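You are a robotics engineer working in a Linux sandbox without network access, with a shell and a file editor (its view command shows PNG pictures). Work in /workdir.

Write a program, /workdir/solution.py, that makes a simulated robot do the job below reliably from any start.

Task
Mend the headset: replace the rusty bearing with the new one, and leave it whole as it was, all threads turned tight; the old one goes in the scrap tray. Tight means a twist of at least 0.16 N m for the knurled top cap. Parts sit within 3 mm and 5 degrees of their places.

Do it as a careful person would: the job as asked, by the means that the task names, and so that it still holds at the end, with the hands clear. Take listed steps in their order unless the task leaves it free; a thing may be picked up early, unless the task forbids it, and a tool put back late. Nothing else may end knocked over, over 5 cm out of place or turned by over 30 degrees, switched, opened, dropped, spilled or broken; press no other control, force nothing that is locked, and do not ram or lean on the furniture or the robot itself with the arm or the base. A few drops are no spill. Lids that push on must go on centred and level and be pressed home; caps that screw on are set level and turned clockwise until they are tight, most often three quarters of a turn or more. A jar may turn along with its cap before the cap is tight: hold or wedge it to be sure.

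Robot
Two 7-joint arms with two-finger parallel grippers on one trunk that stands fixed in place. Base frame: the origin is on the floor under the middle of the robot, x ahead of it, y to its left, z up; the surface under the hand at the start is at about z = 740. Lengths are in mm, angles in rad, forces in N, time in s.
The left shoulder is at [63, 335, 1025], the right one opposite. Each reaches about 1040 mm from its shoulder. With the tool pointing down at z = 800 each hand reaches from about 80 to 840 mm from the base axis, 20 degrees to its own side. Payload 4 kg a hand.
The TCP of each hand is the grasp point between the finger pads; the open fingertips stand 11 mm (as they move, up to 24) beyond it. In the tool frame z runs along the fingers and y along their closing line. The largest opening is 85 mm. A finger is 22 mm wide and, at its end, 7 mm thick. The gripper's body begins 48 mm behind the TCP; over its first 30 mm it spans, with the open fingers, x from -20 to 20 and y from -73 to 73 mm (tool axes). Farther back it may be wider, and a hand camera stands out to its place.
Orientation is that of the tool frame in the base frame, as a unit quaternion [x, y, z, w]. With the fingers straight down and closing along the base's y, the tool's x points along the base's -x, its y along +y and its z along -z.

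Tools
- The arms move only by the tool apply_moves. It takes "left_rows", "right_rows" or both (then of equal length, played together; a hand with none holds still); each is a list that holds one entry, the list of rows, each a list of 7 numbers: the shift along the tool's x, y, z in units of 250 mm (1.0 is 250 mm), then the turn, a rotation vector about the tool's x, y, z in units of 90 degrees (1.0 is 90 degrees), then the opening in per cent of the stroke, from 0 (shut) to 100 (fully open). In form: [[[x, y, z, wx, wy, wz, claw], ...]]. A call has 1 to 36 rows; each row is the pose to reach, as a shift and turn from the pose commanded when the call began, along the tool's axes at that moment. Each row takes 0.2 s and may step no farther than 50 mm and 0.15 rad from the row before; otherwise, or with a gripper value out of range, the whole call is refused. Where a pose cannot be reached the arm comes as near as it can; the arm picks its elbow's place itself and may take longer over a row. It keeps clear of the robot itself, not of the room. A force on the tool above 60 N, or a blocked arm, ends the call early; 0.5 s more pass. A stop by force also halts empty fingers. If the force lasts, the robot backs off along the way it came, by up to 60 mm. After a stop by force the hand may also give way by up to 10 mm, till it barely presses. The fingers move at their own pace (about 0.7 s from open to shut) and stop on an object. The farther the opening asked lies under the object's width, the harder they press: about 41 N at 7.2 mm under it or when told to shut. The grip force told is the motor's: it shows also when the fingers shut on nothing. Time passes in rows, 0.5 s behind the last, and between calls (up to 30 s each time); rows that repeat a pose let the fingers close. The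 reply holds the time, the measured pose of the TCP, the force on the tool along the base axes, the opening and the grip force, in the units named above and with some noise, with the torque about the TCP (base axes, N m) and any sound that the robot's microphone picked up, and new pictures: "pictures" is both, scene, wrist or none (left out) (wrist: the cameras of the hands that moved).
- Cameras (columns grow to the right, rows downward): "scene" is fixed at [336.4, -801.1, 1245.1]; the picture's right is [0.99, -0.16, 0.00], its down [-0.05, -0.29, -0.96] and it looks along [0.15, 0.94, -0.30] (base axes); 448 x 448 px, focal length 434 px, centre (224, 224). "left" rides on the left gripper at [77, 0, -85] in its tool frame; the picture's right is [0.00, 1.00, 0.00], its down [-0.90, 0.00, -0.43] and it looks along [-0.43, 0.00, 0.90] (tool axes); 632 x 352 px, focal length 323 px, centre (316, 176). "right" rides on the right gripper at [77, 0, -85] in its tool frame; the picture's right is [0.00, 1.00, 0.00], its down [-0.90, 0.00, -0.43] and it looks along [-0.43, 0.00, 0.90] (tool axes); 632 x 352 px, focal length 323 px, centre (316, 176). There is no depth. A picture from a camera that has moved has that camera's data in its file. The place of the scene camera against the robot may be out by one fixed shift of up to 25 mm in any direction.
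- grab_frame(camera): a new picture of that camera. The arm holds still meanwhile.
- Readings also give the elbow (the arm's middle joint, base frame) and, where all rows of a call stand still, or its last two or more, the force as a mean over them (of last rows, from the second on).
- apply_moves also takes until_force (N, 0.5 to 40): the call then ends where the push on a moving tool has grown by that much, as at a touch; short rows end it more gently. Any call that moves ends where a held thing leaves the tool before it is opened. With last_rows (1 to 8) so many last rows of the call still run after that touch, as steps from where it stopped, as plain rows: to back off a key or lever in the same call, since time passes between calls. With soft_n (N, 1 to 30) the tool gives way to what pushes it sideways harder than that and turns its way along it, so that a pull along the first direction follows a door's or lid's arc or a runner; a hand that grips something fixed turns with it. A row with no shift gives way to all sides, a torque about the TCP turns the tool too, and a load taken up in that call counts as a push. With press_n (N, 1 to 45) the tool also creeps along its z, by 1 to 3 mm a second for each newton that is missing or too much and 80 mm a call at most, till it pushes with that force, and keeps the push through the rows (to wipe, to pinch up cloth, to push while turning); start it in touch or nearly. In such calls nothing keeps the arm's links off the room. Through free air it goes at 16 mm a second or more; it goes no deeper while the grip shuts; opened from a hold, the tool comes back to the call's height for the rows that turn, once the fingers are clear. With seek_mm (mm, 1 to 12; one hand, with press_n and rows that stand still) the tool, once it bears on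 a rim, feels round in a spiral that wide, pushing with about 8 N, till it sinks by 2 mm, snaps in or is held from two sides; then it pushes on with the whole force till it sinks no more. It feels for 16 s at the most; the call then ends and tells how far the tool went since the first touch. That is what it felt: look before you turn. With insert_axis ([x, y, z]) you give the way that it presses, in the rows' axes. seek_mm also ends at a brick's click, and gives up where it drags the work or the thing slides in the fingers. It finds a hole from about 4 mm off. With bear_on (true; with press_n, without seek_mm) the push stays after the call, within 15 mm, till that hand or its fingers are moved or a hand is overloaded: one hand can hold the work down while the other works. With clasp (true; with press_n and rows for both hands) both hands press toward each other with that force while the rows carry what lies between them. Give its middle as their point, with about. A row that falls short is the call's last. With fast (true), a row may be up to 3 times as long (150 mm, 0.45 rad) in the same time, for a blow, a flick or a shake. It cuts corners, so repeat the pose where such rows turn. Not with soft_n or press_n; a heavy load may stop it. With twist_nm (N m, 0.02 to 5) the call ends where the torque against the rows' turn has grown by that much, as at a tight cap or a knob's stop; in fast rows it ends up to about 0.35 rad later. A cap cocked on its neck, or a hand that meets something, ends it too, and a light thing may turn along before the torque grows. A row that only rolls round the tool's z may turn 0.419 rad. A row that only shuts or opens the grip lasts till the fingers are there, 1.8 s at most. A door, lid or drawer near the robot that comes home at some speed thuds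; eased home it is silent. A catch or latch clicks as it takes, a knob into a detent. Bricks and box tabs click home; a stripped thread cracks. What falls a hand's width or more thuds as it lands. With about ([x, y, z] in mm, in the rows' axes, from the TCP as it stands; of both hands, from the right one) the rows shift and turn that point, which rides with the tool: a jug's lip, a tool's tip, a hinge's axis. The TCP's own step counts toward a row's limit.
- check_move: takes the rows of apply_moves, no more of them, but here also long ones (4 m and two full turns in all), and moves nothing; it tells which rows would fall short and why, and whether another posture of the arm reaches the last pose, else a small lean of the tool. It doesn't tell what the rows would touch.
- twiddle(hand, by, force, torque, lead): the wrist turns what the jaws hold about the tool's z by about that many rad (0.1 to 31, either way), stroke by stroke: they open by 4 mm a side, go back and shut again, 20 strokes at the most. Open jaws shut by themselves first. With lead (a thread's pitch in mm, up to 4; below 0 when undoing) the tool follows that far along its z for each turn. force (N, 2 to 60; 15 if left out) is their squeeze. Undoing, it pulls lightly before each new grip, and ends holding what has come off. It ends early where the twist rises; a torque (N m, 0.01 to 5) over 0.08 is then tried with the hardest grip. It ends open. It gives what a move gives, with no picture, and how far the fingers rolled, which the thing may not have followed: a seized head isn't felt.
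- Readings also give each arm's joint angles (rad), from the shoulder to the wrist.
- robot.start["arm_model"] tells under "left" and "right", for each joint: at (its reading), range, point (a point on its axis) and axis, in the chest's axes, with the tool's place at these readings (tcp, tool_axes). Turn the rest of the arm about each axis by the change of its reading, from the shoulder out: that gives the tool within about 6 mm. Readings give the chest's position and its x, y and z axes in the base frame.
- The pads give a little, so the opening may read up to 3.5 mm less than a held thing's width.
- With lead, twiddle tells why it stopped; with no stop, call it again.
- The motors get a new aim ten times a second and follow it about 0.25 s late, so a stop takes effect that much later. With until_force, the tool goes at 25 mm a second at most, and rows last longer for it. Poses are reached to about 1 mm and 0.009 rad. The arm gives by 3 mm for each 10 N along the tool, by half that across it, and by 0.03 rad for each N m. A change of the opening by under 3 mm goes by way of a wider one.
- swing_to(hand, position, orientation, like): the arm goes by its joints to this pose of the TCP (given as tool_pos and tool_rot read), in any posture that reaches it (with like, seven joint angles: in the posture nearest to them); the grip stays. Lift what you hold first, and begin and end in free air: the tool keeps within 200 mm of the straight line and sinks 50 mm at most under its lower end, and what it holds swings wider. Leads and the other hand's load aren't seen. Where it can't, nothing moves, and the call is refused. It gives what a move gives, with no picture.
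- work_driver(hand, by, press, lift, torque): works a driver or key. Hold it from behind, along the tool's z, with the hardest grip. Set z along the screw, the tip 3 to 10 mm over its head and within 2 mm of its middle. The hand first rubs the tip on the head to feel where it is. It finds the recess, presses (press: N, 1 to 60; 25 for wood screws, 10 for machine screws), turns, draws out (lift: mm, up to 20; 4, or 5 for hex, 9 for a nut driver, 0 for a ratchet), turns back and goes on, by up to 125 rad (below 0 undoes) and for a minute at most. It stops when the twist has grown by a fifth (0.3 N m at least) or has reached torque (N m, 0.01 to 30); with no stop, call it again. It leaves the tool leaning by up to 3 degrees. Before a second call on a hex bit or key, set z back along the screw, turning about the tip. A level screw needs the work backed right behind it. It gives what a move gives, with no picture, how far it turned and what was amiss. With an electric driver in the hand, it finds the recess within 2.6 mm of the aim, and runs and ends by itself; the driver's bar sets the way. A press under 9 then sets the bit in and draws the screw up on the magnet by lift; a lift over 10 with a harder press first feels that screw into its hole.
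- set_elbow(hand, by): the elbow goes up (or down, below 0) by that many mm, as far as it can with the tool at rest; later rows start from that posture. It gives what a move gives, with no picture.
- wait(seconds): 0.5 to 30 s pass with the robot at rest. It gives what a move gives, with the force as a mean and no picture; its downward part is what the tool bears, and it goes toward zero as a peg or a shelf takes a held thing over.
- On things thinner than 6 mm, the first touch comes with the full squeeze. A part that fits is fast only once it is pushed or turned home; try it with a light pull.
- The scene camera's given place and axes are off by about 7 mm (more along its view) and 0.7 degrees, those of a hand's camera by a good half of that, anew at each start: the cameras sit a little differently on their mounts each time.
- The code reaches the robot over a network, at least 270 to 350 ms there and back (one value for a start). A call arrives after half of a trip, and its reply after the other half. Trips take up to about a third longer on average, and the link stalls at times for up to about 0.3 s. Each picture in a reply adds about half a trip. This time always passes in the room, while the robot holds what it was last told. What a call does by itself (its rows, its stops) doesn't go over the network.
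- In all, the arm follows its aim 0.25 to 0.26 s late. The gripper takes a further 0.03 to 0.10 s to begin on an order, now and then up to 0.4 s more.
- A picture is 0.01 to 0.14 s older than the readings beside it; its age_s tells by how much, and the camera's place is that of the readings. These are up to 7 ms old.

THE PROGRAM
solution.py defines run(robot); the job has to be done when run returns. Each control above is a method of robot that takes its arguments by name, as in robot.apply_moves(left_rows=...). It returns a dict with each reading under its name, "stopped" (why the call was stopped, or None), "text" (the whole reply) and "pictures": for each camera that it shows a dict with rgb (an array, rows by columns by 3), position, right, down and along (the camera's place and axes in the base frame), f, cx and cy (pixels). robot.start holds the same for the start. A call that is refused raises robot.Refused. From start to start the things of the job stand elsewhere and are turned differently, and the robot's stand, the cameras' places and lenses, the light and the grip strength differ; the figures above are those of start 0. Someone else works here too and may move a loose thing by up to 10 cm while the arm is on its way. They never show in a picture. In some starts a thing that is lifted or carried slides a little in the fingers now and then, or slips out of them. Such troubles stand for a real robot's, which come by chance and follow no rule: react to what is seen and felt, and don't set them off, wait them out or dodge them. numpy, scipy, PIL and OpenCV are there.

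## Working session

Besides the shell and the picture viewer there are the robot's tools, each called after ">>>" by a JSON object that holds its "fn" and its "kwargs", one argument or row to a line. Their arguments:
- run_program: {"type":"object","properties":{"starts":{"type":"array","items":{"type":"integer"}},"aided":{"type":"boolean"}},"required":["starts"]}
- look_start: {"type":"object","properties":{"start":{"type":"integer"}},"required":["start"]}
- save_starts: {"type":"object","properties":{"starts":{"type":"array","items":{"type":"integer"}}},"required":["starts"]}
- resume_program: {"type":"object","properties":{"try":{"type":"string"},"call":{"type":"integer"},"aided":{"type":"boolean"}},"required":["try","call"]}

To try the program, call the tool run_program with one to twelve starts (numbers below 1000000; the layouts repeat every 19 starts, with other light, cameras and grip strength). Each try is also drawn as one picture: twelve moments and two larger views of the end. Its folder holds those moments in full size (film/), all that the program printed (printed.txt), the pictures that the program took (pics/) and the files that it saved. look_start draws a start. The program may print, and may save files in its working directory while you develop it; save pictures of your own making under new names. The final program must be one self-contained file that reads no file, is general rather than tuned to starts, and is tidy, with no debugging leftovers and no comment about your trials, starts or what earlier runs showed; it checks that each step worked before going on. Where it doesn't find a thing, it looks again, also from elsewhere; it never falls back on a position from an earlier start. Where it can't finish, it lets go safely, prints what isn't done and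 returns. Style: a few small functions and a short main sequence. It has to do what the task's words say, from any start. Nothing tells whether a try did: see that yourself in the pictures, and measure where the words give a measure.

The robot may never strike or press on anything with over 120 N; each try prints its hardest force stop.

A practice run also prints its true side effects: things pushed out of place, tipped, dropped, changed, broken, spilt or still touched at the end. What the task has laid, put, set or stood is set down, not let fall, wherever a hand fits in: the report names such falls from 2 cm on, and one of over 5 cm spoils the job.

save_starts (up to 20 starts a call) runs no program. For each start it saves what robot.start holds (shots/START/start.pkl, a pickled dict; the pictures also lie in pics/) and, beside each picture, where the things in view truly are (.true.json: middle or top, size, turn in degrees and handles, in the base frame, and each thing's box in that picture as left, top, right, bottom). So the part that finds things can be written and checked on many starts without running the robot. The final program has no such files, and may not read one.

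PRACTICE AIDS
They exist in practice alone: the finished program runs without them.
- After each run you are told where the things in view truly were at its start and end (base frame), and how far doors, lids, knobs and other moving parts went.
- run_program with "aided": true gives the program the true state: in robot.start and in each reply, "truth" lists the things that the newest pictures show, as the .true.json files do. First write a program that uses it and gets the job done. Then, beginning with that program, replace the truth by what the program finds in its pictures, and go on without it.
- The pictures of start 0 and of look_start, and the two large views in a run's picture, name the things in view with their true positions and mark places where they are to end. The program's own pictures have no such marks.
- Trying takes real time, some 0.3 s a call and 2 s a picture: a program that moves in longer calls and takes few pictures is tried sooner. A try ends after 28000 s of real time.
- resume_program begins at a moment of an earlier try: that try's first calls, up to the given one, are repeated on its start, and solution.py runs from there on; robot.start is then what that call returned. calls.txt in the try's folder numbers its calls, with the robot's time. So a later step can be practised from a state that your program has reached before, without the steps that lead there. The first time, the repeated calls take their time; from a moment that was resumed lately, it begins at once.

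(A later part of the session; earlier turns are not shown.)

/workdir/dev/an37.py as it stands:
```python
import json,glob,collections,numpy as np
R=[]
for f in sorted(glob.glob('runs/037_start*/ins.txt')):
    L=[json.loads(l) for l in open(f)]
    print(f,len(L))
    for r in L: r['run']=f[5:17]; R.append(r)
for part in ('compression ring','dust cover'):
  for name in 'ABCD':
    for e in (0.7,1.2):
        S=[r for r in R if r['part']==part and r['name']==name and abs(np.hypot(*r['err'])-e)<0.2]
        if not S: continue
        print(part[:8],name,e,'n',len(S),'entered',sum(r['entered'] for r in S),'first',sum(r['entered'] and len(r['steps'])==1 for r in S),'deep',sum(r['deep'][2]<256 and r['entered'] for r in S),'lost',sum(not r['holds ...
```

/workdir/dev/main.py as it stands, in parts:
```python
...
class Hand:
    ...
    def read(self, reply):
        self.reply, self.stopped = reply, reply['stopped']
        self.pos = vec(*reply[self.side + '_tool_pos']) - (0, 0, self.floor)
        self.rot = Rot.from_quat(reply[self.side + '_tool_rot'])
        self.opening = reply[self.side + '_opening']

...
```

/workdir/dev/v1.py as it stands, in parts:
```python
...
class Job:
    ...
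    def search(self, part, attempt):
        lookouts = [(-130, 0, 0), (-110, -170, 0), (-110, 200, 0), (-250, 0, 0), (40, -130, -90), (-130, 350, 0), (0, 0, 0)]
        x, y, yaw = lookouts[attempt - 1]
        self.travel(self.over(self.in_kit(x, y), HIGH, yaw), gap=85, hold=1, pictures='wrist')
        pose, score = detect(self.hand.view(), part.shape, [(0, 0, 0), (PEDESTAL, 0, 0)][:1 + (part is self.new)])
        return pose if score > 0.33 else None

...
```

```bash
cd /workdir; cat >> dev/an37.py <<'E'
print()
for r in R:
    if not r['holds'] or (r['name']=='D' and (abs(r['tilt'])>5 or r['deep'][2]>256 or np.linalg.norm(r['slide'])>1.5)) or (r['name']=='A' and r['deep'][2]>256):
        print(r['run'],r['part'][:5],r['name'],r['err'],'ent',r['entered'],'deep',r['deep'],'op',r['op'],'tilt',r['tilt'],'slide',r['slide'])
        print('    ',[(s['p'],s.get('side')) for s in r['steps']][:12])
print(collections.Counter(len([s for s in r['steps'] if 'side' not in s]) for r in R if r['name']=='D'))
E
python3 dev/an37.py | tail -n +29
```

```text
037_start101 compr D [-1.1, -0.4] ent True deep [0.3, -0.0, 267.1] op 35.2 tilt -26.6 slide [-0.7, 0.1, -3.0]
     [([-0.4, 0.2, 274.2], None), ([-0.9, 0.2, 271.8], 51), ([-0.5, 1.6, 272.5], None), ([-0.3, 1.3, 272.1], -88), ([0.6, 0.2, 270.8], None)]
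037_start101 compr D [0.1, 0.7] ent True deep [0.9, -0.5, 251.8] op 34.6 tilt 0.0 slide [1.3, -0.2, -2.2]
     [([0.5, 0.5, 273.5], None), ([0.6, 0.4, 273.4], -104), ([0.8, -0.5, 267.0], None)]
037_start101 compr D [-0.3, -1.2] ent True deep [-1.1, -0.7, 251.6] op 34.6 tilt 0.0 slide [-2.6, -0.0, 5.7]
     [([-0.5, -0.4, 274.9], None), ([-0.7, -0.7, 272.2], -82), ([-0.6, -1.4, 275.9], None), ([-0.8, -1.5, 275.8], 107), ([-0.8, -0.7, 274.7], None), ([-1.2, -0.8, 268.5], -49)]
037_start101 dust  A [-0.0, 0.7] ent True deep [0.4, -0.3, 223.9] op 34.8 tilt 0.0 slide [0.0, 0.0, 0.0]
     [([0.3, -0.2, 268.9], None), ([0.2, -0.0, 269.4], None), ([0.4, -0.3, 223.9], None)]
037_start102 compr D [0.3, -0.6] ent True deep [2.7, -1.6, 252.2] op 35.2 tilt -4.9 slide [3.9, 0.0, -4.0]
     [([2.6, -1.4, 266.4], None)]
037_start102 dust  A [0.8, -0.9] ent True deep [1.4, -0.7, 265.2] op 44.5 tilt 20.5 slide [1.2, -0.0, -0.7]
     [([0.2, -0.6, 269.2], None), ([0.3, -0.6, 268.8], None), ([1.6, -0.8, 265.3], None)]
037_start104 compr D [-1.2, -0.0] ent True deep [-0.5, -0.6, 252.7] op 35.1 tilt -8.1 slide [-1.6, -0.0, 1.9]
     [([-1.8, 0.2, 274.4], None), ([-1.2, 0.0, 272.8], -41), ([-0.7, -0.4, 270.3], None)]
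037_start104 compr A [-1.1, -0.3] ent True deep [-1.6, -0.6, 268.5] op 35.0 tilt -20.2 slide [-1.4, -0.2, -0.1]
     [([-1.7, 0.2, 274.9], None), ([-1.9, 0.4, 274.5], None), ([-1.4, -0.6, 268.4], None)]
037_start104 dust  A [-1.1, -0.6] ent True deep [-1.2, -0.9, 266.6] op 45.7 tilt -20.0 slide [1.3, -0.2, -4.0]
     [([-0.9, 0.2, 269.9], None), ([-0.2, -0.4, 267.6], None)]
037_start105 compr D [-0.5, 0.5] ent True deep [0.5, -0.8, 252.2] op 35.7 tilt 0.0 slide [1.2, 0.4, -1.9]
     [([-0.6, 0.2, 274.5], None), ([-0.6, 0.4, 274.0], -44), ([0.5, -0.4, 272.6], None), ([0.7, -0.6, 265.6], -15)]
037_start105 compr D [-1.1, -0.5] ent True deep [0.6, -0.7, 251.7] op 34.7 tilt -7.0 slide [-1.1, -0.1, 1.1]
     [([-0.4, -0.6, 273.6], None), ([-0.6, -0.7, 273.4], -52), ([0.4, -0.7, 271.3], None), ([0.5, -1.0, 266.8], 133)]
037_start112 compr D [-0.4, 1.1] ent True deep [0.6, -0.3, 251.4] op 35.5 tilt -6.2 slide [-1.4, -0.2, 1.1]
     [([0.0, 0.2, 274.1], None), ([0.2, 0.1, 273.4], -64), ([0.6, -0.8, 266.8], None)]
037_start112 compr A [-0.3, 0.6] ent True deep [0.5, -0.6, 268.9] op 35.2 tilt -11.4 slide [-1.9, -0.1, 1.3]
     [([0.5, -0.4, 269.8], None)]
037_start117 compr A [-1.2, 0.2] ent True deep [-8.5, 1.7, 264.8] op 34.4 tilt -29.4 slide [-3.0, 0.5, -6.7]
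     [([-1.3, -0.4, 274.7], None), ([-2.9, 1.1, 274.4], None), ([-5.6, -0.4, 270.0], None)]
037_start118 dust  A [-0.8, 0.9] ent True deep [-0.2, -0.2, 265.4] op 44.3 tilt -12.7 slide [-1.1, 0.4, -2.2]
     [([-1.5, 0.5, 271.4], None), ([-0.9, 0.1, 270.5], None), ([-0.3, -0.2, 265.4], None)]
037_start128 compr C [-0.3, -1.2] ent True deep [0.1, -0.9, 251.6] op 25.3 tilt 0.0 slide [0.0, 0.0, 0.0]
     [([0.1, -0.7, 273.3], None), ([-0.9, -1.1, 274.2], None), ([0.1, -1.0, 273.7], None), ([0.5, -0.7, 267.1], None)]
Counter({1: 61, 2: 37, 3: 11, 4: 2, 8: 1, 5: 1})
```

```bash
cd /workdir; cat dev/wrap.py; cat dev/lg.py; tail -3 runs/037_start128/ins.txt | cut -c1-400; ls runs/037_start128 runs/036_start128; grep -n "" runs/037_start128/trace.txt | wc -l
```

```text
# ================= practice logging =================
import pickle as _pk, traceback as _tb
_LOG = []
_F = open('trace.txt', 'w')
_DEPTH = [0]
def _fmt(v):
    if isinstance(v, Part): return v.name
    if isinstance(v, np.ndarray): return str(np.round(v, 1).tolist())
    if isinstance(v, (float, np.floating)): return f'{v:.2f}'
    if isinstance(v, (list, tuple)): return '(' + ','.join(_fmt(x) for x in v[:6]) + ')'
    if isinstance(v, (View, Shape)) or callable(v): return getattr(v, '__name__', getattr(v, 'colour', 'view'))
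    return str(v)
def _say(*a):
    print(' ' * _DEPTH[0] + ' '.join(str(x) for x in a), file=_F, flush=True)
class _Spy:
    def __init__(s, robot): s._r = robot; s.start = robot.start; s.Refused = robot.Refused; s.t = 0; s.n = 0
    def __getattr__(s, name):
        f = getattr(s._r, name)
        def call(**k):
            r = f(**k); s.n += 1
            s.t = r.get('t', s.t); s.last = r
            if 'right_tool_pos' in r:
                ex = [l for l in r['text'].split('\n') if l and not l.startswith(('left', 'chest', 'right', 't:', 'stopped', 'stops so', 'picture', 'truth'))]
                opts = {a: b for a, b in k.items() if not a.endswith('rows') and a not in ('pictures', 'insert_axis')}
                sd = 'left' if 'left_rows' in k else 'right'
                _, ac, al = Rot.from_quat(r[sd + '_tool_rot']).as_matrix().T; yw = heading(ac) - 90
                rv = vec(wrap(yw, -160), heading((-al[2], -al[:2] @ towards(yw))))
                _say(f"#{s.n} t{s.t}", 'L' if sd == 'left' else '', name[:5] if name != 'apply_moves' else '', ' '.join(f'{a[:7]}={b}' for a, b in opts.items()), _fmt(np.array(r[sd + '_tool_pos']) - (0, 0, 752)), _fmt(rv), 'F', round(float(np.linalg.norm(r[sd + '_ft_force'])), 1), ('Tz %s' % r[sd + '_ft_torque'][2]) if abs(r[sd + '_ft_torque'][2]) > .08 else '', 'op', r[sd + '_opening'], 'j1', r[sd + '_joint angles'][0], (r['stopped'] or '').replace('the force on the tool changed by as much as was asked', 'TOUCH').split('; the commanded')[0].replace('stopped in ', '').replace('(right hand)', '')[:90], str(ex)[:200] if ex else '', f'PIC{len(_LOG)}' if r.get('pictures') else '')
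            for cam, p in (r.get('pictures') or {}).items():
                _LOG.append(dict(n=s.n, t=s.t, pic=p, pos=r.get('right_tool_pos'), rot=r.get('right_tool_rot'), opening=r.get('right_opening'), truth=r.get('truth'), ctx=list(_CTX)))
            return r
        return call
_CTX = []
_KEY = {'top cap': 'top cap', 'clamp': 'clamp', 'orange spacer': 'orange', 'gold spacer': 'gold', 'dust cover': 'dust', 'compression ring': 'compression', 'rusty bearing': 'rusty', 'new bearing': 'new bearing'}
def _true(r, part):
    for t in r.get('truth') or []:
        if _KEY[part.name] in t['name'] and 'centre' in t: return f"{t['centre'][:2]} z{t['foot_top_z'][0] - 752:.0f}..{t['foot_top_z'][1] - 752:.0f} yaw {t['yaw']} tilt {t['tilt']}"
def _trace(owner, name):
    f = getattr(owner, name) if owner else globals()[name]
    def g(*a, **k):
        args = a[1:] if owner else a
        label = name + '(' + ','.join(_fmt(x) for x in args)[:90] + ')'
        if owner:
            _CTX.append(label)
            if name not in ('follow_kit', 'confirm', 'check_hold', 'guess'): _say('>', label)
        _DEPTH[0] += 1
        try: r = f(*a, **k)
        finally:
            _DEPTH[0] -= 1
            if owner: _CTX.pop()
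        if r is not None and not (name == 'follow_kit' and not r) and not (name == 'detect' and _CTX and _CTX[-1].startswith(('examine', 'follow'))): _say('<', name if owner else label, '=', _fmt(r))
        if name in ('examine', 'confirm'): _say('  pose', _fmt(a[1].pose), 'flipped', a[1].flipped, 'TRUE', _true(a[0].robot.last, a[1]))
        if name == 'feel_top' and a[1].name == 'clamp': _say('  lugs', _fmt(a[0].lugs), 'home', _fmt(a[0].lugs_home))
        if name == 'straddle' and _CTX and _CTX[-1].startswith('square'): _BRIEF.append(f'square({a[0].lugs_home - a[0].lugs:.1f})')
        if name == 'check_hold': _say('  held', _fmt(a[0].held), 'tilt', _fmt(a[0].held_tilt))
        if name in ('turn_over', 'examine'): _BRIEF.append(f'{name}({a[1].name})={r}')
        if owner and name in ('take_off', 'pick_up', 'park', 'scrap', 'put_on', 'enter') and not r: _BRIEF.append(f'{name}({a[1].name})@{a[0].robot.t:.0f}')
        if owner and name in ('calibrate', 'sight_cap'): _say('mount', _fmt(a[0].hand.mount), 'floor', a[0].hand.floor, 'axis', _fmt(a[0].axis), 'yaw', _fmt(a[0].yaw), 'lugs', _fmt(getattr(a[0], 'lugs', None))); _META.update(mount=a[0].hand.mount, floor=a[0].hand.floor, axis=a[0].axis)
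        return r
    g.__name__ = name
    setattr(owner, name, g) if owner else globals().__setitem__(name, g)
_BRIEF = []; _META = {}
for _n, _v in list(vars(Job).items()):
    if callable(_v) and _n not in ('__init__', 'in_kit', 'kit_xy', 'over', 'clearance', 'awkwardness', 'detour', 'route', 'approach', 'grasp_for', 'vantage', 'travel', 'look_from', 'carrying', 'solve_mount', 'note_hold', 'set_axis', 'neighbours', 'note_pose', 'rests', 'free_spot', 'clear_steerer', 'lift_off', 'close_on', 'held_at', 'holds_above', 'take', 'probe', 'stow_helper', 'spot_holder', 'spot_cap'): _trace(Job, _n)
for _n in ('triangulate',): _trace(None, _n)
_run = run
def run(robot):
    spy = _Spy(robot)
    try: _run(spy)
    except Exception: print(_tb.format_exc()[-900:])
    finally:
        print('t', spy.t, 'retries:', ' '.join(_BRIEF))
        _pk.dump((_META, _LOG), open('log.pkl', 'wb'))
import sys,pickle,time; sys.path.insert(0,'/workdir/dev')
from main import *
def find(e,name):
    for t in (e['truth'] if isinstance(e,dict) else e) or []:
        if name in t['name'] and 'centre' in t: return t
import vis
np.set_printoptions(precision=1,suppress=True,linewidth=190)
def load(name):
    M,L=pickle.load(open(f'/workdir/runs/{name}/log.pkl','rb'))
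    for e in L: e['M']=M
    return L
def vw(e): return View(e['pic'],e['M']['floor'],e['M']['mount'])
class R: start=pickle.load(open('/workdir/shots/0/start.pkl','rb'))
J=Job(R)
{"part": "compression ring", "name": "A", "err": [0.3, -0.6], "steps": [{"p": [-0.1, -0.6, 267.2], "s": false}], "entered": true, "deep": [-0.3, -0.7, 251.1], "dt": 6.5, "holds": true, "op": 34.3, "tilt": 0.0, "slide": [-0.5, 0.2, 3.8], "t": 601.2}
{"part": "compression ring", "name": "D", "err": [-0.4, 0.6], "steps": [{"p": [0.3, 0.0, 273.0], "s": true}, {"p": [0.4, 0.1, 273.0], "s": false, "F": [1.3, -0.7, 3.4], "T": [-0.14, -0.05, 0.01], "side": -84}, {"p": [0.6, -0.3, 267.1], "s": false}], "entered": true, "deep": [0.0, -0.5, 251.4], "dt": 14.0, "holds": true, "op": 34.3, "tilt": 0.0, "slide": [-0.3, 0.1, 0.0], "t": 625.9}
{"part": "compression ring", "name": "C", "err": [-0.3, -1.2], "steps": [{"p": [0.1, -0.7, 273.3], "s": true}, {"p": [-0.9, -1.1, 274.2], "s": true}, {"p": [0.1, -1.0, 273.7], "s": true}, {"p": [0.5, -0.7, 267.1], "s": false}], "entered": true, "deep": [0.1, -0.9, 251.6], "dt": 17.5, "holds": false, "op": 25.3, "tilt": 0.0, "slide": [0.0, 0.0, 0.0], "t": 653.7}
runs/036_start128:
calls.txt
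film
film.png
log.pkl
pics
printed.txt
solution.py
trace.txt

runs/037_start128:
calls.txt
film
film.png
ins.txt
log.pkl
pics
printed.txt
solution.py
trace.txt
401
```

```bash
cd /workdir; grep -n "t6[4-9][0-9]\.\|t7[0-2][0-9]\." runs/037_start128/trace.txt | cut -c1-230 | head -40; echo; grep -n "enter(comp" -A32 runs/036_start128/trace.txt | cut -c1-260 | head -70
```

```text
306:#180 t640.9    [600.3, -40.8, 304.3] [-20.0, 0.2] F 0.5  op 34.3 j1 0.358   
307:#181 t642.9   until_f=2.5 [600.7, -40.3, 300.3] [-20.0, 0.1] F 1.5  op 34.3 j1 0.353 row 6 : TOUCH  
308:#182 t644.2    [599.6, -40.2, 304.7] [-20.0, -0.2] F 1.0  op 34.3 j1 0.363   
309:#183 t646.2   until_f=2.5 [599.8, -40.3, 301.2] [-20.0, 0.1] F 1.7  op 34.3 j1 0.365 row 5 : TOUCH  
310:#184 t647.5    [600.0, -41.1, 304.5] [-20.0, 0.1] F 1.0  op 34.3 j1 0.354   
311:#185 t649.6   until_f=2.5 [600.7, -40.5, 300.7] [-20.0, 0.0] F 1.7  op 34.3 j1 0.354 row 6 : TOUCH  
312:#186 t651.0    [600.5, -40.7, 303.7] [-20.0, 0.2] F 0.8  op 34.3 j1 0.363   
313:#187 t653.7   until_f=2.5 [601.0, -39.9, 294.1] [-20.0, -0.5] F 0.4  op 34.3 j1 0.356   
314:#188 t655.4   until_f=9 [600.7, -40.4, 278.6] [-20.0, -0.1] F 1.6  op 34.3 j1 0.339   
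315:#189 t658.1   until_f=20 [600.8, -40.5, 320.0] [-19.5, 0.2] F 0.5  op 34.3 j1 0.382   
316:#190 t659.6    [600.9, -40.2, 320.4] [-20.0, -0.1] F 1.1  op 25.3 j1 0.377 row 2 : the held thing left the tool  PIC55
319: #191 t661.2    [601.2, -40.1, 322.1] [-20.0, -0.1] F 1.6  op 31.7 j1 0.379   PIC56
320: #192 t667.0   until_f=5 [600.7, -40.2, 247.3] [-20.0, 0.0] F 0.9  op 31.7 j1 0.323 row 22 : TOUCH  
322:#193 t668.5    [600.8, -39.9, 247.2] [-20.0, 0.3] F 0.7  op 49.0 j1 0.328   
323:#194 t670.2    [600.9, -40.5, 319.1] [-20.0, 0.0] F 0.9  op 49.0 j1 0.375   
326:  #195 t672.8    [452.2, -41.8, 240.6] [-20.0, -0.1] F 0.5  op 85.1 j1 0.305   PIC57
327:  #196 t679.4    [412.0, 140.7, 208.3] [-20.0, 0.0] F 1.2  op 85.1 j1 0.707   PIC58
328:  #197 t686.5    [430.7, -210.1, 210.9] [-20.0, -0.2] F 0.1  op 85.1 j1 -0.093   PIC59
329:  #198 t692.4    [450.2, 49.1, 89.3] [-19.8, -25.4] F 0.2  op 85.1 j1 0.859   PIC60
330:  #199 t698.7    [451.3, 239.9, 88.9] [-20.1, -24.8] F 1.1  op 85.1 j1 1.065   PIC61
331:  #200 t710.3    [457.3, -40.3, 200.1] [-156.5, 0.0] F 1.0  op 85.1 j1 0.642   
332:  #201 t716.1    [611.2, -170.2, 199.7] [-269.8, -0.0] F 0.8  op 85.1 j1 0.515   PIC62
333:  #202 t725.2    [451.5, 240.8, 149.8] [-290.0, -0.0] F 0.5  op 85.1 j1 1.073   PIC63

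267:  > enter(compression ring,276)
268-   #131 t512.8   until_f=4 [600.7, -38.6, 297.3] [-19.9, -0.4] F 0.7  op 35.7 j1 0.34 row 11 : TOUCH  
269-   #132 t514.4   until_f=4 [600.8, -39.2, 296.7] [-20.1, -0.3] F 2.5  op 35.7 j1 0.337 row 4 : TOUCH  
270-   #133 t531.9   press_n=8 seek_mm=2.5 [600.0, -39.8, 290.6] [-20.3, -0.1] F 7.5  op 34.9 j1 0.332  ['the right tool went since the first touch: [-0.2, -0.4, -5.5]'] 
271-  < enter = True
272-  #134 t535.2   until_f=9 [600.7, -39.9, 257.8] [-20.8, -0.1] F 2.0  op 34.9 j1 0.305 row 12 : TOUCH  
273-  #135 t536.8   until_f=9 [600.5, -40.1, 257.9] [-20.5, -0.0] F 4.1  op 34.9 j1 0.311 row 4 : TOUCH  
274-  #136 t538.5   until_f=9 [600.6, -40.1, 257.9] [-19.9, 0.3] F 3.3  op 34.9 j1 0.312 row 4 : TOUCH  
275-  #137 t542.0   until_f=20 [600.0, -42.1, 320.6] [-19.9, 0.2] F 0.5  op 29.5 j1 0.365   
276- < put_on = False
277- > feel_top(compression ring)
278-  #138 t543.3    [600.5, -40.4, 321.4] [-20.0, -0.5] F 1.0  op 31.9 j1 0.368   PIC37
279-  #139 t548.3   until_f=5 [601.9, -39.5, 261.8] [-20.0, -0.1] F 1.8  op 31.9 j1 0.318 row 18 : TOUCH  
280-  #140 t549.5    [601.4, -41.5, 266.0] [-20.0, -0.1] F 0.7  op 31.9 j1 0.314   
281-  #141 t551.2   until_f=5 [601.1, -39.9, 261.9] [-20.0, -0.1] F 2.8  op 31.9 j1 0.316 row 4 : TOUCH  
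282- < feel_top = 238.58
283- > take_off(compression ring,238.58)
284-  > straddle(compression ring,233.98)
285-   #142 t552.7    [601.0, -40.1, 263.7] [-20.0, -0.1] F 0.8  op 50.2 j1 0.316   
286-   #143 t553.8    [601.2, -40.0, 263.6] [-20.0, 0.2] F 0.3  op 50.2 j1 0.321   
287-   #144 t555.1   until_f=8 [600.9, -40.0, 256.4] [-20.0, 0.2] F 0.3  op 50.2 j1 0.318  ['heard: thud'] 
288-   #145 t556.4    [601.3, -40.5, 257.3] [-20.0, 0.3] F 0.8  op 50.2 j1 0.305   
289-  #146 t557.9    [601.3, -39.7, 256.9] [-19.9, -0.1] F 1.7  op 28.4 j1 0.312   
290-  #147 t559.4    [601.3, -39.7, 257.0] [-19.9, -0.1] F 1.2  op 48.9 j1 0.312   
291-  #148 t561.2    [601.1, -41.0, 320.7] [-19.9, 0.2] F 1.1  op 48.9 j1 0.37   
292- < take_off = False
293- > feel_top(compression ring)
294-  #149 t562.6    [600.6, -39.9, 322.4] [-19.9, 0.1] F 0.3  op 32.7 j1 0.375   PIC38
295-  #150 t568.3   until_f=5 [601.6, -39.5, 247.1] [-19.9, -0.1] F 1.0  op 32.7 j1 0.309 row 22 : TOUCH  
296- < feel_top = 223.78
297- #151 t569.8    [601.5, -39.4, 247.1] [-19.9, -0.1] F 1.2  op 49.2 j1 0.309   
298- #152 t571.5    [601.9, -39.8, 320.1] [-19.9, 0.2] F 0.6  op 49.2 j1 0.377   
299- > pick_up(compression ring)
```

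```bash
cd /workdir; cat runs/036_start128/printed.txt | cut -c1-600; cat runs/037_start128/printed.txt | cut -c1-600; cat shots/0/pics/*scene*.true.json | head -c 5000; ls runs/036_start128/film
```

```text
Stopped, as the compression ring is not to be seen. Not done: put on the compression ring, put on the dust cover, put on the gold spacer, put on the orange spacer, put on the clamp, square the clamp, put on the top cap, tighten the top cap
t 877.8 retries: examine(new bearing)=True put_on(compression ring)@542 take_off(compression ring)@561 pick_up(compression ring)@664 pick_up(compression ring)@768
Traceback (most recent call last):
  File "solution.py", line 1195, in run
    try: _run(spy)
         ~~~~^^^^^
  File "solution.py", line 1121, in run
    trials(job, job.ring, 24, out)
    ~~~~~~^^^^^^^^^^^^^^^^^^^^^^^^
  File "solution.py", line 1093, in trials
    if hand.holds(part) or job.take(part):
                           ~~~~~~~~^^^^^^
  File "solution.py", line 961, in take
    return self.pick_up(part)
           ~~~~~~~~~~~~^^^^^^
  File "solution.py", line 1173, in g
    try: r = f(*a, **k)
             ~^^^^^^^^^
  File "solution.py", line 790, in pick_up
    if not self.locate(part):
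           ~~~~~~~~~~~^^^^^^
  File "solution.py", line 1173, in g
    try: r = f(*a, **k)
             ~^^^^^^^^^
  File "solution.py", line 637, in locate
    raise Stuck(f'the {part.name} is not to be seen')
<run_path>.Stuck: the compression ring is not to be seen

t 956.9 retries: examine(new bearing)=True examine(compression ring)=False pick_up(compression ring)@758 examine(compression ring)=False examine(compression ring)=False pick_up(compression ring)@859 examine(compression ring)=False examine(compression ring)=False
{"time_s": 0.0, "things": [{"name": "new bearing", "centre": [416.0, -220.0, 765.0], "size": [40.0, 40.0, 7.0], "yaw": -90.0, "tilt": 0, "foot_top_z": [762.0, 769.0], "box": [187, 382, 212, 402]}, {"name": "black dust cover", "centre": [601.0, -90.0, 982.0], "size": [44.0, 44.0, 11.0], "yaw": -90.0, "tilt": 0, "foot_top_z": [977.0, 988.0], "box": [278, 231, 303, 242]}, {"name": "gold steerer spacer", "centre": [601.0, -90.0, 993.0], "size": [35.0, 35.0, 10.0], "yaw": -90.0, "tilt": 0, "foot_top_z": [988.0, 998.0], "box": [281, 228, 301, 235]}, {"name": "orange steerer spacer", "centre": [601.0, -90.0, 1003.0], "size": [35.0, 35.0, 10.0], "yaw": -90.0, "tilt": 0, "foot_top_z": [998.0, 1008.0], "box": [281, 223, 301, 230]}, {"name": "teal collar clamp", "centre": [601.0, -83.0, 1019.0], "size": [50.0, 38.0, 22.0], "yaw": -90.0, "tilt": 0, "foot_top_z": [1008.0, 1030.0], "box": [278, 209, 303, 225]}, {"name": "knurled top cap", "centre": [601.0, -90.0, 1031.0], "size": [36.0, 36.0, 23.0], "yaw": -90.0, "tilt": 0, "foot_top_z": [1020.0, 1043.0], "box": [282, 201, 302, 213]}, {"name": "rusty bearing", "centre": [601.0, -90.0, 972.0], "size": [40.0, 40.0, 7.0], "yaw": -90.0, "tilt": 0, "foot_top_z": [969.0, 976.0], "box": [279, 240, 301, 245]}, {"name": "scrap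 tray", "top": [431.0, 250.0, 756.0], "size": [110.0, 80.0], "yaw": 90.0}, {"name": "purple scooter frame", "centre": [601.0, 213.0, 890.0], "size": [652.0, 102.0, 276.0], "yaw": -90.0, "tilt": 0, "foot_top_z": [752.0, 1028.0], "box": [216, 195, 303, 345]}, {"name": "scrap tray", "centre": [431.0, 250.0, 764.0], "size": [120.0, 90.0, 25.0], "yaw": -90.0, "tilt": 0, "foot_top_z": [752.0, 777.0], "box": [167, 260, 204, 288]}]}00_0s.png
01_21s.png
02_46s.png
03_74s.png
04_200s.png
05_283s.png
06_340s.png
07_428s.png
08_502s.png
09_597s.png
10_753s.png
11_878s.png
```

View /workdir/runs/036_start128/film.png

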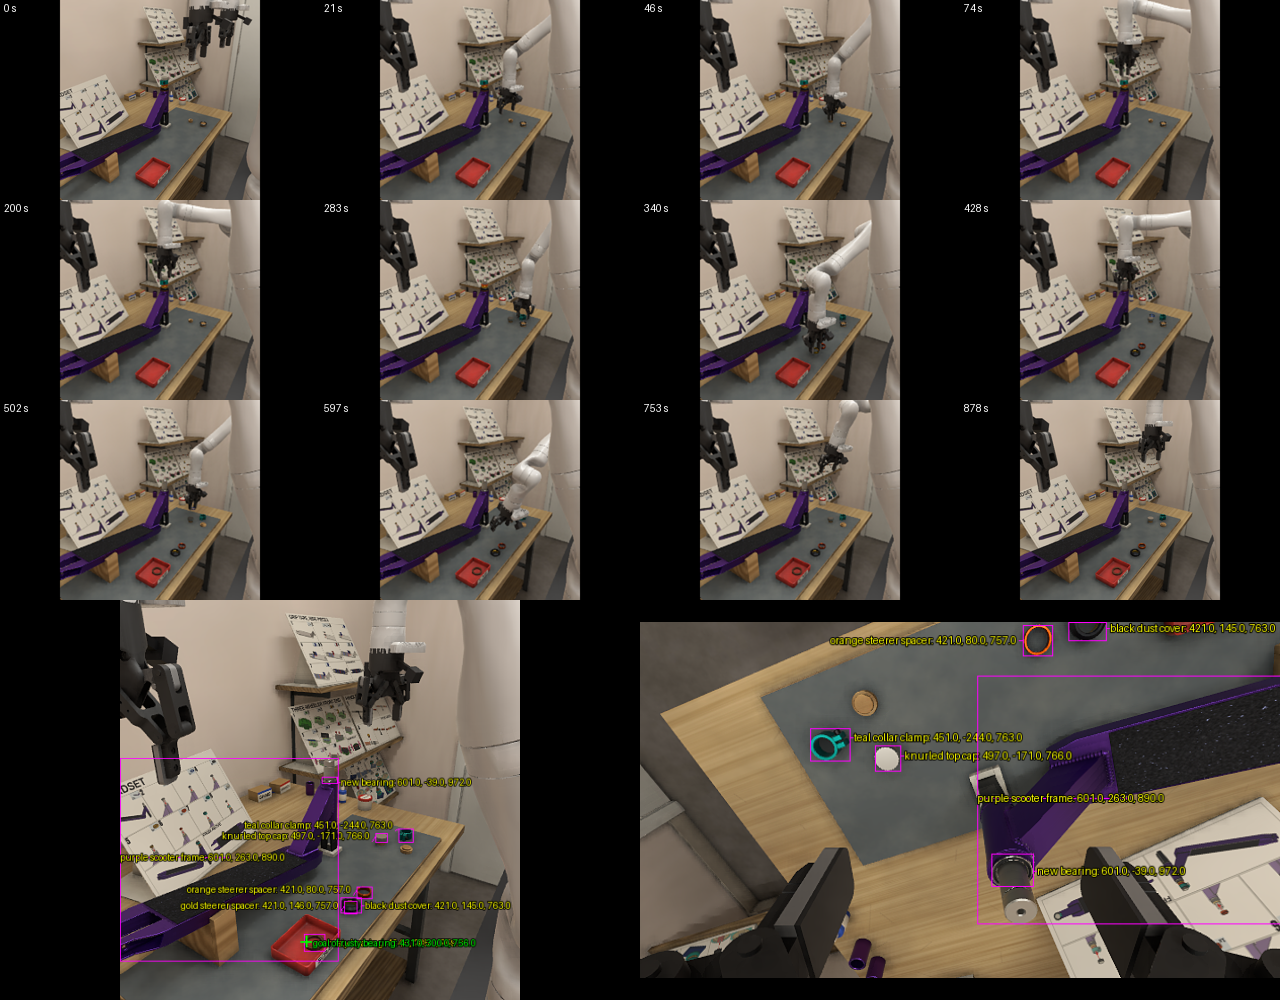

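```bash
cd /workdir; cat > dev/a.py <<'E'
import glob,re,collections
C=collections.defaultdict(list)
for f in sorted(glob.glob('runs/03[256]_start*/trace.txt')):
    L=open(f).read().split('\n')
    for i,l in enumerate(L):
        m=re.search(r'> enter\((.*),',l)
        if m:
            j=i+1
            while '< enter' not in L[j]: j+=1
            n=j-i-1
            C[m[1]].append(n)
            if m[1] in('top cap','clamp','new bearing','gold spacer','orange spacer') and n>1:
                print(f[5:17],m[1]); print('\n'.join(x[:170] for x in L[i+1:j+2]))
for k,v in C.items(): print(k,collections.Counter(v))
E
python3 dev/a.py
```

```text
032_start101 gold spacer
   #165 t589.7   until_f=4 [500.6, -39.9, 296.2] [-20.0, -0.3] F 0.8  op 35.6 row 11 : TOUCH  
   #166 t591.4   until_f=4 [500.4, -39.7, 296.1] [-20.0, -0.3] F 1.3  op 35.6 row 4 : TOUCH  
   #167 t612.8   press_n=8 seek_mm=4 [501.5, -39.6, 258.6] [-20.9, -0.1] F 7.3  op 35.6  ['the right tool went since the first touch: [0.9, 0.0, -0.3]'] 
  < enter = True
  #168 t614.6    [502.5, -41.7, 254.1] [-21.0, -0.0] F 0.9  op 49.9   
032_start101 orange spacer
   #181 t646.9   until_f=4 [500.5, -38.5, 296.8] [-20.0, 0.2] F 1.1  op 35.5 row 11 : TOUCH  
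   #182 t648.4   until_f=4 [500.3, -38.3, 296.9] [-19.9, -0.1] F 0.6  op 35.5 row 3 : TOUCH  
   #183 t653.0   press_n=8 seek_mm=4 [500.0, -39.2, 268.3] [-20.0, -0.1] F 1.2  op 35.5 row 2 : it sank and bears again, or is held from two sides ['the right tool went s
  < enter = True
  #184 t654.4    [500.0, -39.2, 268.3] [-20.0, -0.1] F 0.6  op 49.8   
032_start102 gold spacer
   #152 t562.8   until_f=4 [651.2, -89.6, 296.5] [-19.9, 0.3] F 1.0  op 35.6 row 11 : TOUCH  
   #153 t564.3   until_f=4 [651.2, -89.5, 296.1] [-19.9, 0.3] F 2.8  op 35.6 row 3 : TOUCH  
   #154 t584.9   press_n=8 seek_mm=4 [651.6, -90.4, 258.6] [-21.3, 0.1] F 10.0  op 35.6  ['the right tool went since the first touch: [0.7, -0.8, -0.5]'] 
  < enter = True
  #155 t587.2    [653.6, -95.6, 253.2] [-21.8, 0.1] F 2.5  op 50.0   
032_start103 orange spacer
   #180 t600.1   until_f=4 [501.1, -39.1, 296.6] [-20.0, -0.1] F 0.9  op 35.5 row 10 : TOUCH  
   #181 t602.1   until_f=4 [501.2, -39.3, 289.3] [-20.1, -0.2] F 3.5  op 35.5   
  < enter = True
  #182 t604.1   until_f=9 [501.2, -39.3, 268.9] [-20.1, -0.2] F 4.8  op 35.5   
032_start103 clamp
   #197 t639.9   until_f=4 [501.2, -39.1, 296.3] [-91.7, -0.0] F 0.4  op 37.5 row 11 : TOUCH  
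   #198 t641.4   until_f=4 [501.1, -38.7, 296.5] [-91.8, -0.2] F 2.7  op 37.5 row 3 : TOUCH  
   #199 t645.2   press_n=8 seek_mm=4 [501.2, -39.1, 278.7] [-91.8, 0.4] F 1.5  op 37.5 row 2 : it sank and bears again, or is held from two sides ['the right tool went si
  < enter = True
  #200 t646.6    [501.2, -39.1, 278.7] [-91.8, 0.4] F 0.8  op 52.7   
032_start104 gold spacer
   #172 t586.7   until_f=4 [502.4, -39.9, 296.7] [-20.2, 0.0] F 0.6  op 35.6 row 11 : TOUCH  
   #173 t588.7   until_f=4 [502.3, -40.0, 289.3] [-20.1, -0.0] F 2.7  op 35.6   
  < enter = True
  #174 t591.4   until_f=9 [502.5, -39.9, 259.2] [-19.8, -0.1] F 8.1  op 35.6   
032_start104 clamp
   #200 t657.5   until_f=4 [501.0, -40.3, 296.3] [-90.3, -0.0] F 0.7  op 37.5 row 10 : TOUCH  
   #201 t659.5   until_f=4 [501.0, -40.5, 288.7] [-90.3, -0.0] F 2.2  op 37.5   
  < enter = True
  #202 t661.1   until_f=9 [501.1, -40.6, 278.6] [-90.8, 0.1] F 5.9  op 37.5   
032_start105 clamp
   #182 t626.9   until_f=4 [501.1, 11.2, 296.9] [-90.8, -0.2] F 0.9  op 37.8 row 11 : TOUCH  
   #183 t628.4   until_f=4 [501.0, 11.3, 297.0] [-90.8, -0.1] F 1.5  op 37.8 row 3 : TOUCH  
   #184 t631.7   press_n=8 seek_mm=4 [500.7, 10.9, 278.7] [-90.8, 0.2] F 0.9  op 37.8 row 2 : it sank and bears again, or is held from two sides ['the right tool went sin
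  < enter = True
  #185 t633.2    [500.7, 10.9, 278.7] [-90.8, 0.2] F 0.7  op 52.7   
032_start106 clamp
   #207 t735.4   until_f=4 [501.3, -41.5, 296.9] [-89.4, -0.2] F 0.7  op 37.6 row 10 : TOUCH  
   #208 t737.0   until_f=4 [501.7, -41.9, 297.0] [-89.4, -0.2] F 0.8  op 37.6 row 3 : TOUCH  
   #209 t755.7   press_n=8 seek_mm=4 [501.1, -42.1, 278.6] [-89.2, 0.4] F 7.9  op 37.6  ['the right tool went since the first touch: [-0.9, -0.1, -0.2]'] 
  < enter = True
  #210 t757.6    [501.4, -43.3, 273.2] [-89.2, -0.1] F 0.6  op 52.9   
032_start107 clamp
   #194 t684.1   until_f=4 [651.4, -88.8, 297.6] [-90.5, -0.0] F 1.1  op 37.6 row 11 : TOUCH  
   #195 t685.6   until_f=4 [650.9, -89.4, 297.2] [-90.5, -0.1] F 3.0  op 37.6 row 3 : TOUCH  
   #196 t689.2   press_n=8 seek_mm=4 [650.4, -89.9, 279.2] [-90.5, 0.5] F 1.2  op 37.6 row 2 : it sank and bears again, or is held from two sides ['the right tool went si
  < enter = True
  #197 t690.6    [650.5, -90.0, 279.2] [-90.5, 0.6] F 0.6  op 52.8   
032_start111 gold spacer
   #203 t678.8   until_f=4 [501.1, 11.0, 296.7] [-20.1, -0.2] F 0.4  op 35.6 row 11 : TOUCH  
   #204 t680.2   until_f=4 [501.0, 11.1, 296.9] [-19.8, -0.1] F 2.0  op 35.6 row 3 : TOUCH  
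   #205 t685.4   press_n=8 seek_mm=4 [501.1, 10.6, 259.1] [-19.9, -0.0] F 1.3  op 35.6 row 2 : it sank and bears again, or is held from two sides ['the right tool went si
  < enter = True
  #206 t686.8    [501.1, 10.6, 259.0] [-19.9, 0.1] F 0.7  op 49.4   
032_start111 clamp
   #232 t753.7   until_f=4 [501.3, 10.0, 297.4] [-91.1, 0.2] F 1.0  op 37.3 row 10 : TOUCH  
   #233 t755.1   until_f=4 [501.4, 10.0, 297.0] [-91.1, -0.0] F 0.4  op 37.3 row 3 : TOUCH  
   #234 t758.6   press_n=8 seek_mm=4 [501.3, 9.8, 278.8] [-91.5, -0.0] F 1.3  op 37.3 row 2 : it sank and bears again, or is held from two sides ['the right tool went sin
  < enter = True
  #235 t760.0    [501.2, 9.7, 278.9] [-91.5, 0.1] F 0.7  op 53.0   
035_start110 clamp
   #202 t695.3   until_f=4 [551.2, -188.7, 296.4] [-91.9, 0.2] F 1.0  op 37.6 j1 0.005 row 11 : TOUCH  
   #203 t697.0   until_f=4 [551.2, -188.6, 297.1] [-91.9, 0.2] F 0.8  op 37.6 j1 0.009 row 4 : TOUCH  
   #204 t715.6   press_n=8 seek_mm=2.5 [551.1, -188.4, 278.4] [-93.8, -0.3] F 12.0  op 37.6 j1 0.017  ['the right tool went since the first touch: [-0.3, 0.2, -0.1]'] 
  < enter = True
  #205 t717.9    [548.2, -182.2, 274.3] [-92.8, 0.1] F 0.7  op 52.5 j1 0.021   
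035_start113 gold spacer
   #202 t674.2   until_f=4 [601.2, -89.2, 295.9] [-20.0, -0.2] F 1.5  op 35.4 j1 0.211 row 11 : TOUCH  
   #203 t675.9   until_f=4 [600.8, -89.3, 295.8] [-19.9, 0.1] F 1.2  op 35.4 j1 0.215 row 4 : TOUCH  
   #204 t681.6   press_n=8 seek_mm=2.5 [602.0, -89.6, 258.4] [-20.2, 0.4] F 1.8  op 35.4 j1 0.188 row 2 : it sank and bears again, or is held from two sides ['the right t
  < enter = True
  #205 t683.3    [602.0, -89.6, 258.5] [-20.2, 0.4] F 0.6  op 49.6 j1 0.188   
035_start116 new bearing
   #125 t471.4   until_f=4 [551.8, -89.2, 291.4] [-19.9, -0.1] F 0.7  op 40.2 j1 0.138 row 11 : TOUCH  
   #126 t472.9   until_f=4 [552.3, -89.0, 291.9] [-19.9, -0.1] F 0.7  op 40.2 j1 0.14 row 3 : TOUCH  
   #127 t478.5   press_n=8 seek_mm=2.5 [551.6, -90.1, 241.3] [-19.9, 0.0] F 1.4  op 40.2 j1 0.117 row 2 : it sank and bears again, or is held from two sides ['the right t
  < enter = True
  #128 t480.0   until_f=9 [551.5, -90.1, 241.3] [-19.9, 0.0] F 1.0  op 40.2 j1 0.117 row 3 : TOUCH  
035_start116 gold spacer
   #174 t602.5   until_f=4 [550.7, -89.2, 297.4] [-20.0, -0.2] F 1.2  op 35.6 j1 0.129 row 11 : TOUCH  
   #175 t604.5   until_f=4 [550.2, -89.6, 289.8] [-20.0, -0.2] F 1.0  op 35.6 j1 0.131   
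  < enter = True
  #176 t607.2   until_f=9 [550.8, -89.5, 259.0] [-19.9, -0.1] F 4.5  op 35.6 j1 0.112   
035_start116 top cap
   #249 t795.0   until_f=4 [550.2, -88.5, 305.4] [-20.0, -0.2] F 0.8  op 35.6 j1 0.211 row 9 : TOUCH  
   #250 t797.1   until_f=4 [550.1, -89.1, 302.6] [-20.0, -0.1] F 1.2  op 35.6 j1 0.201 row 5 : TOUCH  
  < enter = True
  #251 t798.5    [550.2, -88.8, 303.1] [-20.0, -0.2] F 0.8  op 50.1 j1 0.202   
035_start117 orange spacer
   #283 t857.6   until_f=4 [650.0, -88.2, 297.1] [-19.9, -0.0] F 2.7  op 35.6 j1 0.307 row 11 : TOUCH  
   #284 t859.4   until_f=4 [650.4, -87.8, 297.6] [-19.9, -0.0] F 2.8  op 35.6 j1 0.309 row 4 : TOUCH  
   #285 t864.9   press_n=8 seek_mm=2.5 [650.2, -88.9, 268.9] [-20.0, -0.5] F 1.1  op 35.6 j1 0.264 row 2 : it sank and bears again, or is held from two sides ['the right 
  < enter = True
  #286 t866.3    [650.2, -88.8, 268.8] [-20.0, -0.5] F 0.3  op 49.3 j1 0.271   
035_start117 top cap
   #318 t940.4   until_f=4 [649.8, -88.5, 305.3] [-20.3, 0.1] F 1.7  op 35.4 j1 0.314 row 10 : TOUCH  
   #319 t942.0   until_f=4 [650.1, -88.6, 305.5] [-20.3, 0.1] F 1.0  op 35.4 j1 0.316 row 3 : TOUCH  
   #320 t959.4   press_n=8 seek_mm=2.5 [651.5, -88.6, 302.0] [-20.3, -0.3] F 13.9  op 35.4 j1 0.318  ['the right tool went since the first touch: [1.4, 0.1, -3.4]'] 
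  < enter = True
  #321 t961.7    [651.0, -81.2, 298.3] [-20.3, -0.1] F 3.2  op 50.3 j1 0.319   
035_start119 orange spacer
   #261 t815.1   until_f=4 [650.7, -139.6, 297.3] [-19.8, 0.0] F 1.0  op 35.5 j1 0.176 row 11 : TOUCH  
   #262 t816.8   until_f=4 [651.4, -139.3, 296.0] [-19.9, 0.1] F 2.0  op 35.5 j1 0.185 row 4 : TOUCH  
   #263 t823.3   press_n=8 seek_mm=2.5 [652.2, -139.4, 268.6] [-19.9, 1.1] F 0.8  op 35.5 j1 0.166 row 2 : it sank and bears again, or is held from two sides ['the right 
  < enter = True
  #264 t824.8    [652.2, -139.4, 268.6] [-19.9, 1.1] F 0.8  op 49.4 j1 0.166   
035_start121 clamp
   #202 t668.6   until_f=4 [650.9, -88.6, 297.1] [-89.8, -0.0] F 1.2  op 37.9 j1 0.333 row 11 : TOUCH  
   #203 t670.8   until_f=4 [651.1, -88.7, 289.8] [-90.0, 0.0] F 2.6  op 37.9 j1 0.328   
  < enter = True
  #204 t672.4   until_f=9 [650.7, -88.6, 278.9] [-89.4, -0.0] F 4.9  op 37.9 j1 0.316   
035_start126 top cap
   #219 t696.7   until_f=4 [651.6, -89.5, 306.0] [-19.9, 0.2] F 0.9  op 35.8 j1 0.309 row 9 : TOUCH  
   #220 t698.4   until_f=4 [651.5, -89.3, 302.3] [-19.9, 0.3] F 4.0  op 35.8 j1 0.309 row 5 : TOUCH  
  < enter = True
  #221 t700.1    [652.4, -88.4, 302.3] [-19.9, 0.3] F 0.5  op 50.0 j1 0.312   
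035_start129 top cap
   #239 t754.0   until_f=4 [553.0, -189.8, 306.4] [-20.0, 0.0] F 0.4  op 35.8 j1 -0.115 row 8 : TOUCH  
   #240 t755.5   until_f=4 [553.4, -189.9, 306.8] [-20.0, 0.1] F 1.0  op 35.8 j1 -0.115 row 3 : TOUCH  
   #241 t772.9   press_n=8 seek_mm=2.5 [551.2, -189.6, 302.1] [-19.0, -0.3] F 11.2  op 35.8 j1 -0.119  ['the right tool went since the first touch: [-1.9, -0.7, -4.3]'] 
  < enter = True
  #242 t774.8    [550.1, -187.5, 298.0] [-20.0, 0.2] F 2.3  op 50.4 j1 -0.11   
035_start131 orange spacer
   #183 t656.4   until_f=4 [652.8, -89.7, 296.8] [-20.0, 0.1] F 1.6  op 35.9 j1 0.304 row 12 : TOUCH  
   #184 t658.5   until_f=4 [652.7, -89.9, 290.1] [-19.9, 0.2] F 2.7  op 35.9 j1 0.297   
  < enter = True
  #185 t660.6   until_f=9 [652.4, -89.7, 268.9] [-19.9, -0.5] F 4.7  op 35.9 j1 0.265   
035_start131 clamp
   #200 t698.5   until_f=4 [651.5, -89.7, 297.1] [-89.4, 0.1] F 0.9  op 37.6 j1 0.33 row 11 : TOUCH  
   #201 t700.5   until_f=4 [651.4, -90.1, 287.6] [-89.4, 0.2] F 0.2  op 37.6 j1 0.318   
  < enter = True
  #202 t702.2   until_f=9 [651.3, -90.0, 278.6] [-89.4, -0.1] F 2.3  op 37.6 j1 0.316   
035_start148 orange spacer
   #191 t639.0   until_f=4 [551.0, -188.5, 297.6] [-20.0, 0.1] F 1.2  op 35.4 j1 -0.133 row 9 : TOUCH  
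   #192 t640.5   until_f=4 [550.5, -189.0, 297.2] [-20.0, 0.1] F 1.7  op 35.4 j1 -0.143 row 3 : TOUCH  
   #193 t645.1   press_n=8 seek_mm=2.5 [550.2, -189.0, 268.8] [-20.0, -0.2] F 1.2  op 35.4 j1 -0.15 row 2 : it sank and bears again, or is held from two sides ['the right
  < enter = True
  #194 t646.5    [550.2, -189.0, 268.8] [-20.0, -0.2] F 1.1  op 49.6 j1 -0.15   
035_start148 clamp
   #208 t681.3   until_f=4 [551.4, -189.2, 297.2] [-89.4, 0.2] F 1.5  op 37.5 j1 -0.028 row 10 : TOUCH  
   #209 t682.8   until_f=4 [551.3, -189.6, 296.9] [-89.4, 0.2] F 0.7  op 37.5 j1 -0.03 row 4 : TOUCH  
   #210 t686.7   press_n=8 seek_mm=2.5 [551.0, -189.5, 278.7] [-89.4, 0.0] F 0.8  op 37.5 j1 -0.03 row 2 : it sank and bears again, or is held from two sides ['the right 
  < enter = True
  #211 t688.1    [551.0, -189.5, 278.7] [-89.4, 0.0] F 0.5  op 52.8 j1 -0.03   
035_start148 top cap
   #227 t721.4   until_f=4 [550.9, -188.6, 305.6] [-20.1, 0.1] F 0.6  op 35.6 j1 -0.129 row 10 : TOUCH  
   #228 t723.0   until_f=4 [551.0, -189.3, 302.9] [-20.3, 0.0] F 3.5  op 35.6 j1 -0.138 row 4 : TOUCH  
  < enter = True
  #229 t724.4    [551.8, -187.3, 303.0] [-20.3, 0.0] F 0.7  op 49.8 j1 -0.133   
036_start123 gold spacer
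   #173 t592.5   until_f=4 [501.0, -39.4, 297.0] [-20.0, 0.0] F 0.4  op 35.8 j1 0.222 row 11 : TOUCH  
   #174 t594.6   until_f=4 [501.2, -39.2, 288.5] [-20.0, -0.0] F 0.6  op 35.8 j1 0.22   
  < enter = True
  #175 t597.2   until_f=9 [501.3, -39.3, 258.7] [-20.0, -0.1] F 4.5  op 35.8 j1 0.209   
036_start124 clamp
   #207 t688.0   until_f=4 [501.3, 9.8, 296.8] [-91.5, -0.0] F 1.6  op 37.5 j1 0.464 row 11 : TOUCH  
   #208 t690.1   until_f=4 [501.0, 10.1, 288.6] [-91.5, -0.1] F 3.9  op 37.5 j1 0.463   
  < enter = True
  #209 t691.8   until_f=9 [501.0, 10.0, 278.6] [-91.5, -0.1] F 5.2  op 37.5 j1 0.463   
036_start125 clamp
   #200 t662.8   until_f=4 [501.0, -40.2, 296.8] [-90.0, -0.2] F 0.7  op 37.6 j1 0.337 row 10 : TOUCH  
   #201 t664.2   until_f=4 [500.7, -39.9, 297.2] [-90.0, -0.2] F 2.1  op 37.6 j1 0.34 row 3 : TOUCH  
   #202 t668.4   press_n=8 seek_mm=2.5 [500.5, -40.9, 278.6] [-90.1, 0.3] F 0.2  op 37.6 j1 0.325 row 2 : it sank and bears again, or is held from two sides ['the right t
  < enter = True
  #203 t669.8    [500.5, -40.9, 278.6] [-90.0, 0.3] F 0.5  op 53.0 j1 0.325   
036_start127 orange spacer
   #200 t638.9   until_f=4 [599.7, -89.1, 296.5] [-20.1, -0.3] F 0.7  op 35.3 j1 0.194 row 11 : TOUCH  
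   #201 t640.5   until_f=4 [599.5, -88.9, 296.8] [-20.1, -0.3] F 1.8  op 35.3 j1 0.194 row 4 : TOUCH  
   #202 t644.6   press_n=8 seek_mm=2.5 [600.5, -89.0, 267.8] [-20.0, 0.2] F 1.1  op 35.3 j1 0.175 row 2 : it sank and bears again, or is held from two sides ['the right t
  < enter = True
  #203 t646.2    [600.5, -89.0, 267.8] [-20.0, 0.2] F 0.9  op 49.6 j1 0.175   
036_start127 clamp
   #219 t683.1   until_f=4 [599.6, -88.9, 297.3] [-91.0, 0.2] F 1.7  op 37.6 j1 0.272 row 11 : TOUCH  
   #220 t684.7   until_f=4 [599.7, -89.1, 297.3] [-90.9, -0.2] F 1.3  op 37.6 j1 0.276 row 4 : TOUCH  
   #221 t703.5   press_n=8 seek_mm=2.5 [599.8, -89.6, 278.5] [-92.1, 0.3] F 9.1  op 37.6 j1 0.267  ['the right tool went since the first touch: [-0.4, -0.2, -0.1]'] 
  < enter = True
  #222 t705.9    [598.4, -91.2, 272.9] [-91.1, -0.1] F 0.1  op 53.0 j1 0.264   
036_start130 gold spacer
   #178 t619.7   until_f=4 [501.1, 10.5, 297.1] [-20.0, 0.0] F 1.0  op 35.6 j1 0.365 row 10 : TOUCH  
   #179 t621.8   until_f=4 [500.9, 10.6, 289.2] [-20.0, 0.0] F 1.1  op 35.6 j1 0.36   
  < enter = True
  #180 t624.5   until_f=9 [501.1, 10.5, 258.9] [-19.9, -0.1] F 5.6  op 35.6 j1 0.344   
036_start136 orange spacer
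   #200 t655.8   until_f=4 [651.4, -90.4, 296.5] [-19.9, 0.2] F 0.7  op 35.4 j1 0.284 row 11 : TOUCH  
   #201 t657.8   until_f=4 [651.6, -89.9, 289.3] [-19.9, 0.2] F 3.3  op 35.4 j1 0.281   
  < enter = True
  #202 t659.8   until_f=9 [650.9, -90.0, 268.5] [-19.9, -0.3] F 4.8  op 35.4 j1 0.257   
036_start136 clamp
   #219 t698.8   until_f=4 [650.8, -88.3, 297.3] [-92.3, -0.1] F 1.3  op 37.4 j1 0.337 row 10 : TOUCH  
   #220 t700.8   until_f=4 [651.3, -88.6, 288.4] [-92.3, -0.0] F 2.6  op 37.4 j1 0.33   
  < enter = True
  #221 t702.4   until_f=9 [651.1, -88.7, 278.7] [-91.9, 0.0] F 5.6  op 37.4 j1 0.321   
036_start140 orange spacer
   #211 t682.3   until_f=4 [650.8, -89.2, 296.6] [-20.0, 0.2] F 0.9  op 35.0 j1 0.304 row 11 : TOUCH  
   #212 t684.3   until_f=4 [650.9, -89.4, 289.0] [-20.0, -0.2] F 3.4  op 35.0 j1 0.29   
  < enter = True
  #213 t686.3   until_f=9 [650.1, -89.5, 268.6] [-20.0, 0.0] F 5.7  op 35.0 j1 0.264   
new bearing Counter({1: 35, 3: 1})
compression ring Counter({1: 23, 3: 9, 2: 4, 5: 1})
dust cover Counter({1: 35, 3: 1})
gold spacer Counter({1: 26, 3: 4, 2: 4})
orange spacer Counter({1: 24, 3: 5, 2: 4})
clamp Counter({1: 20, 3: 9, 2: 5})
top cap Counter({1: 27, 2: 3, 3: 2})
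```

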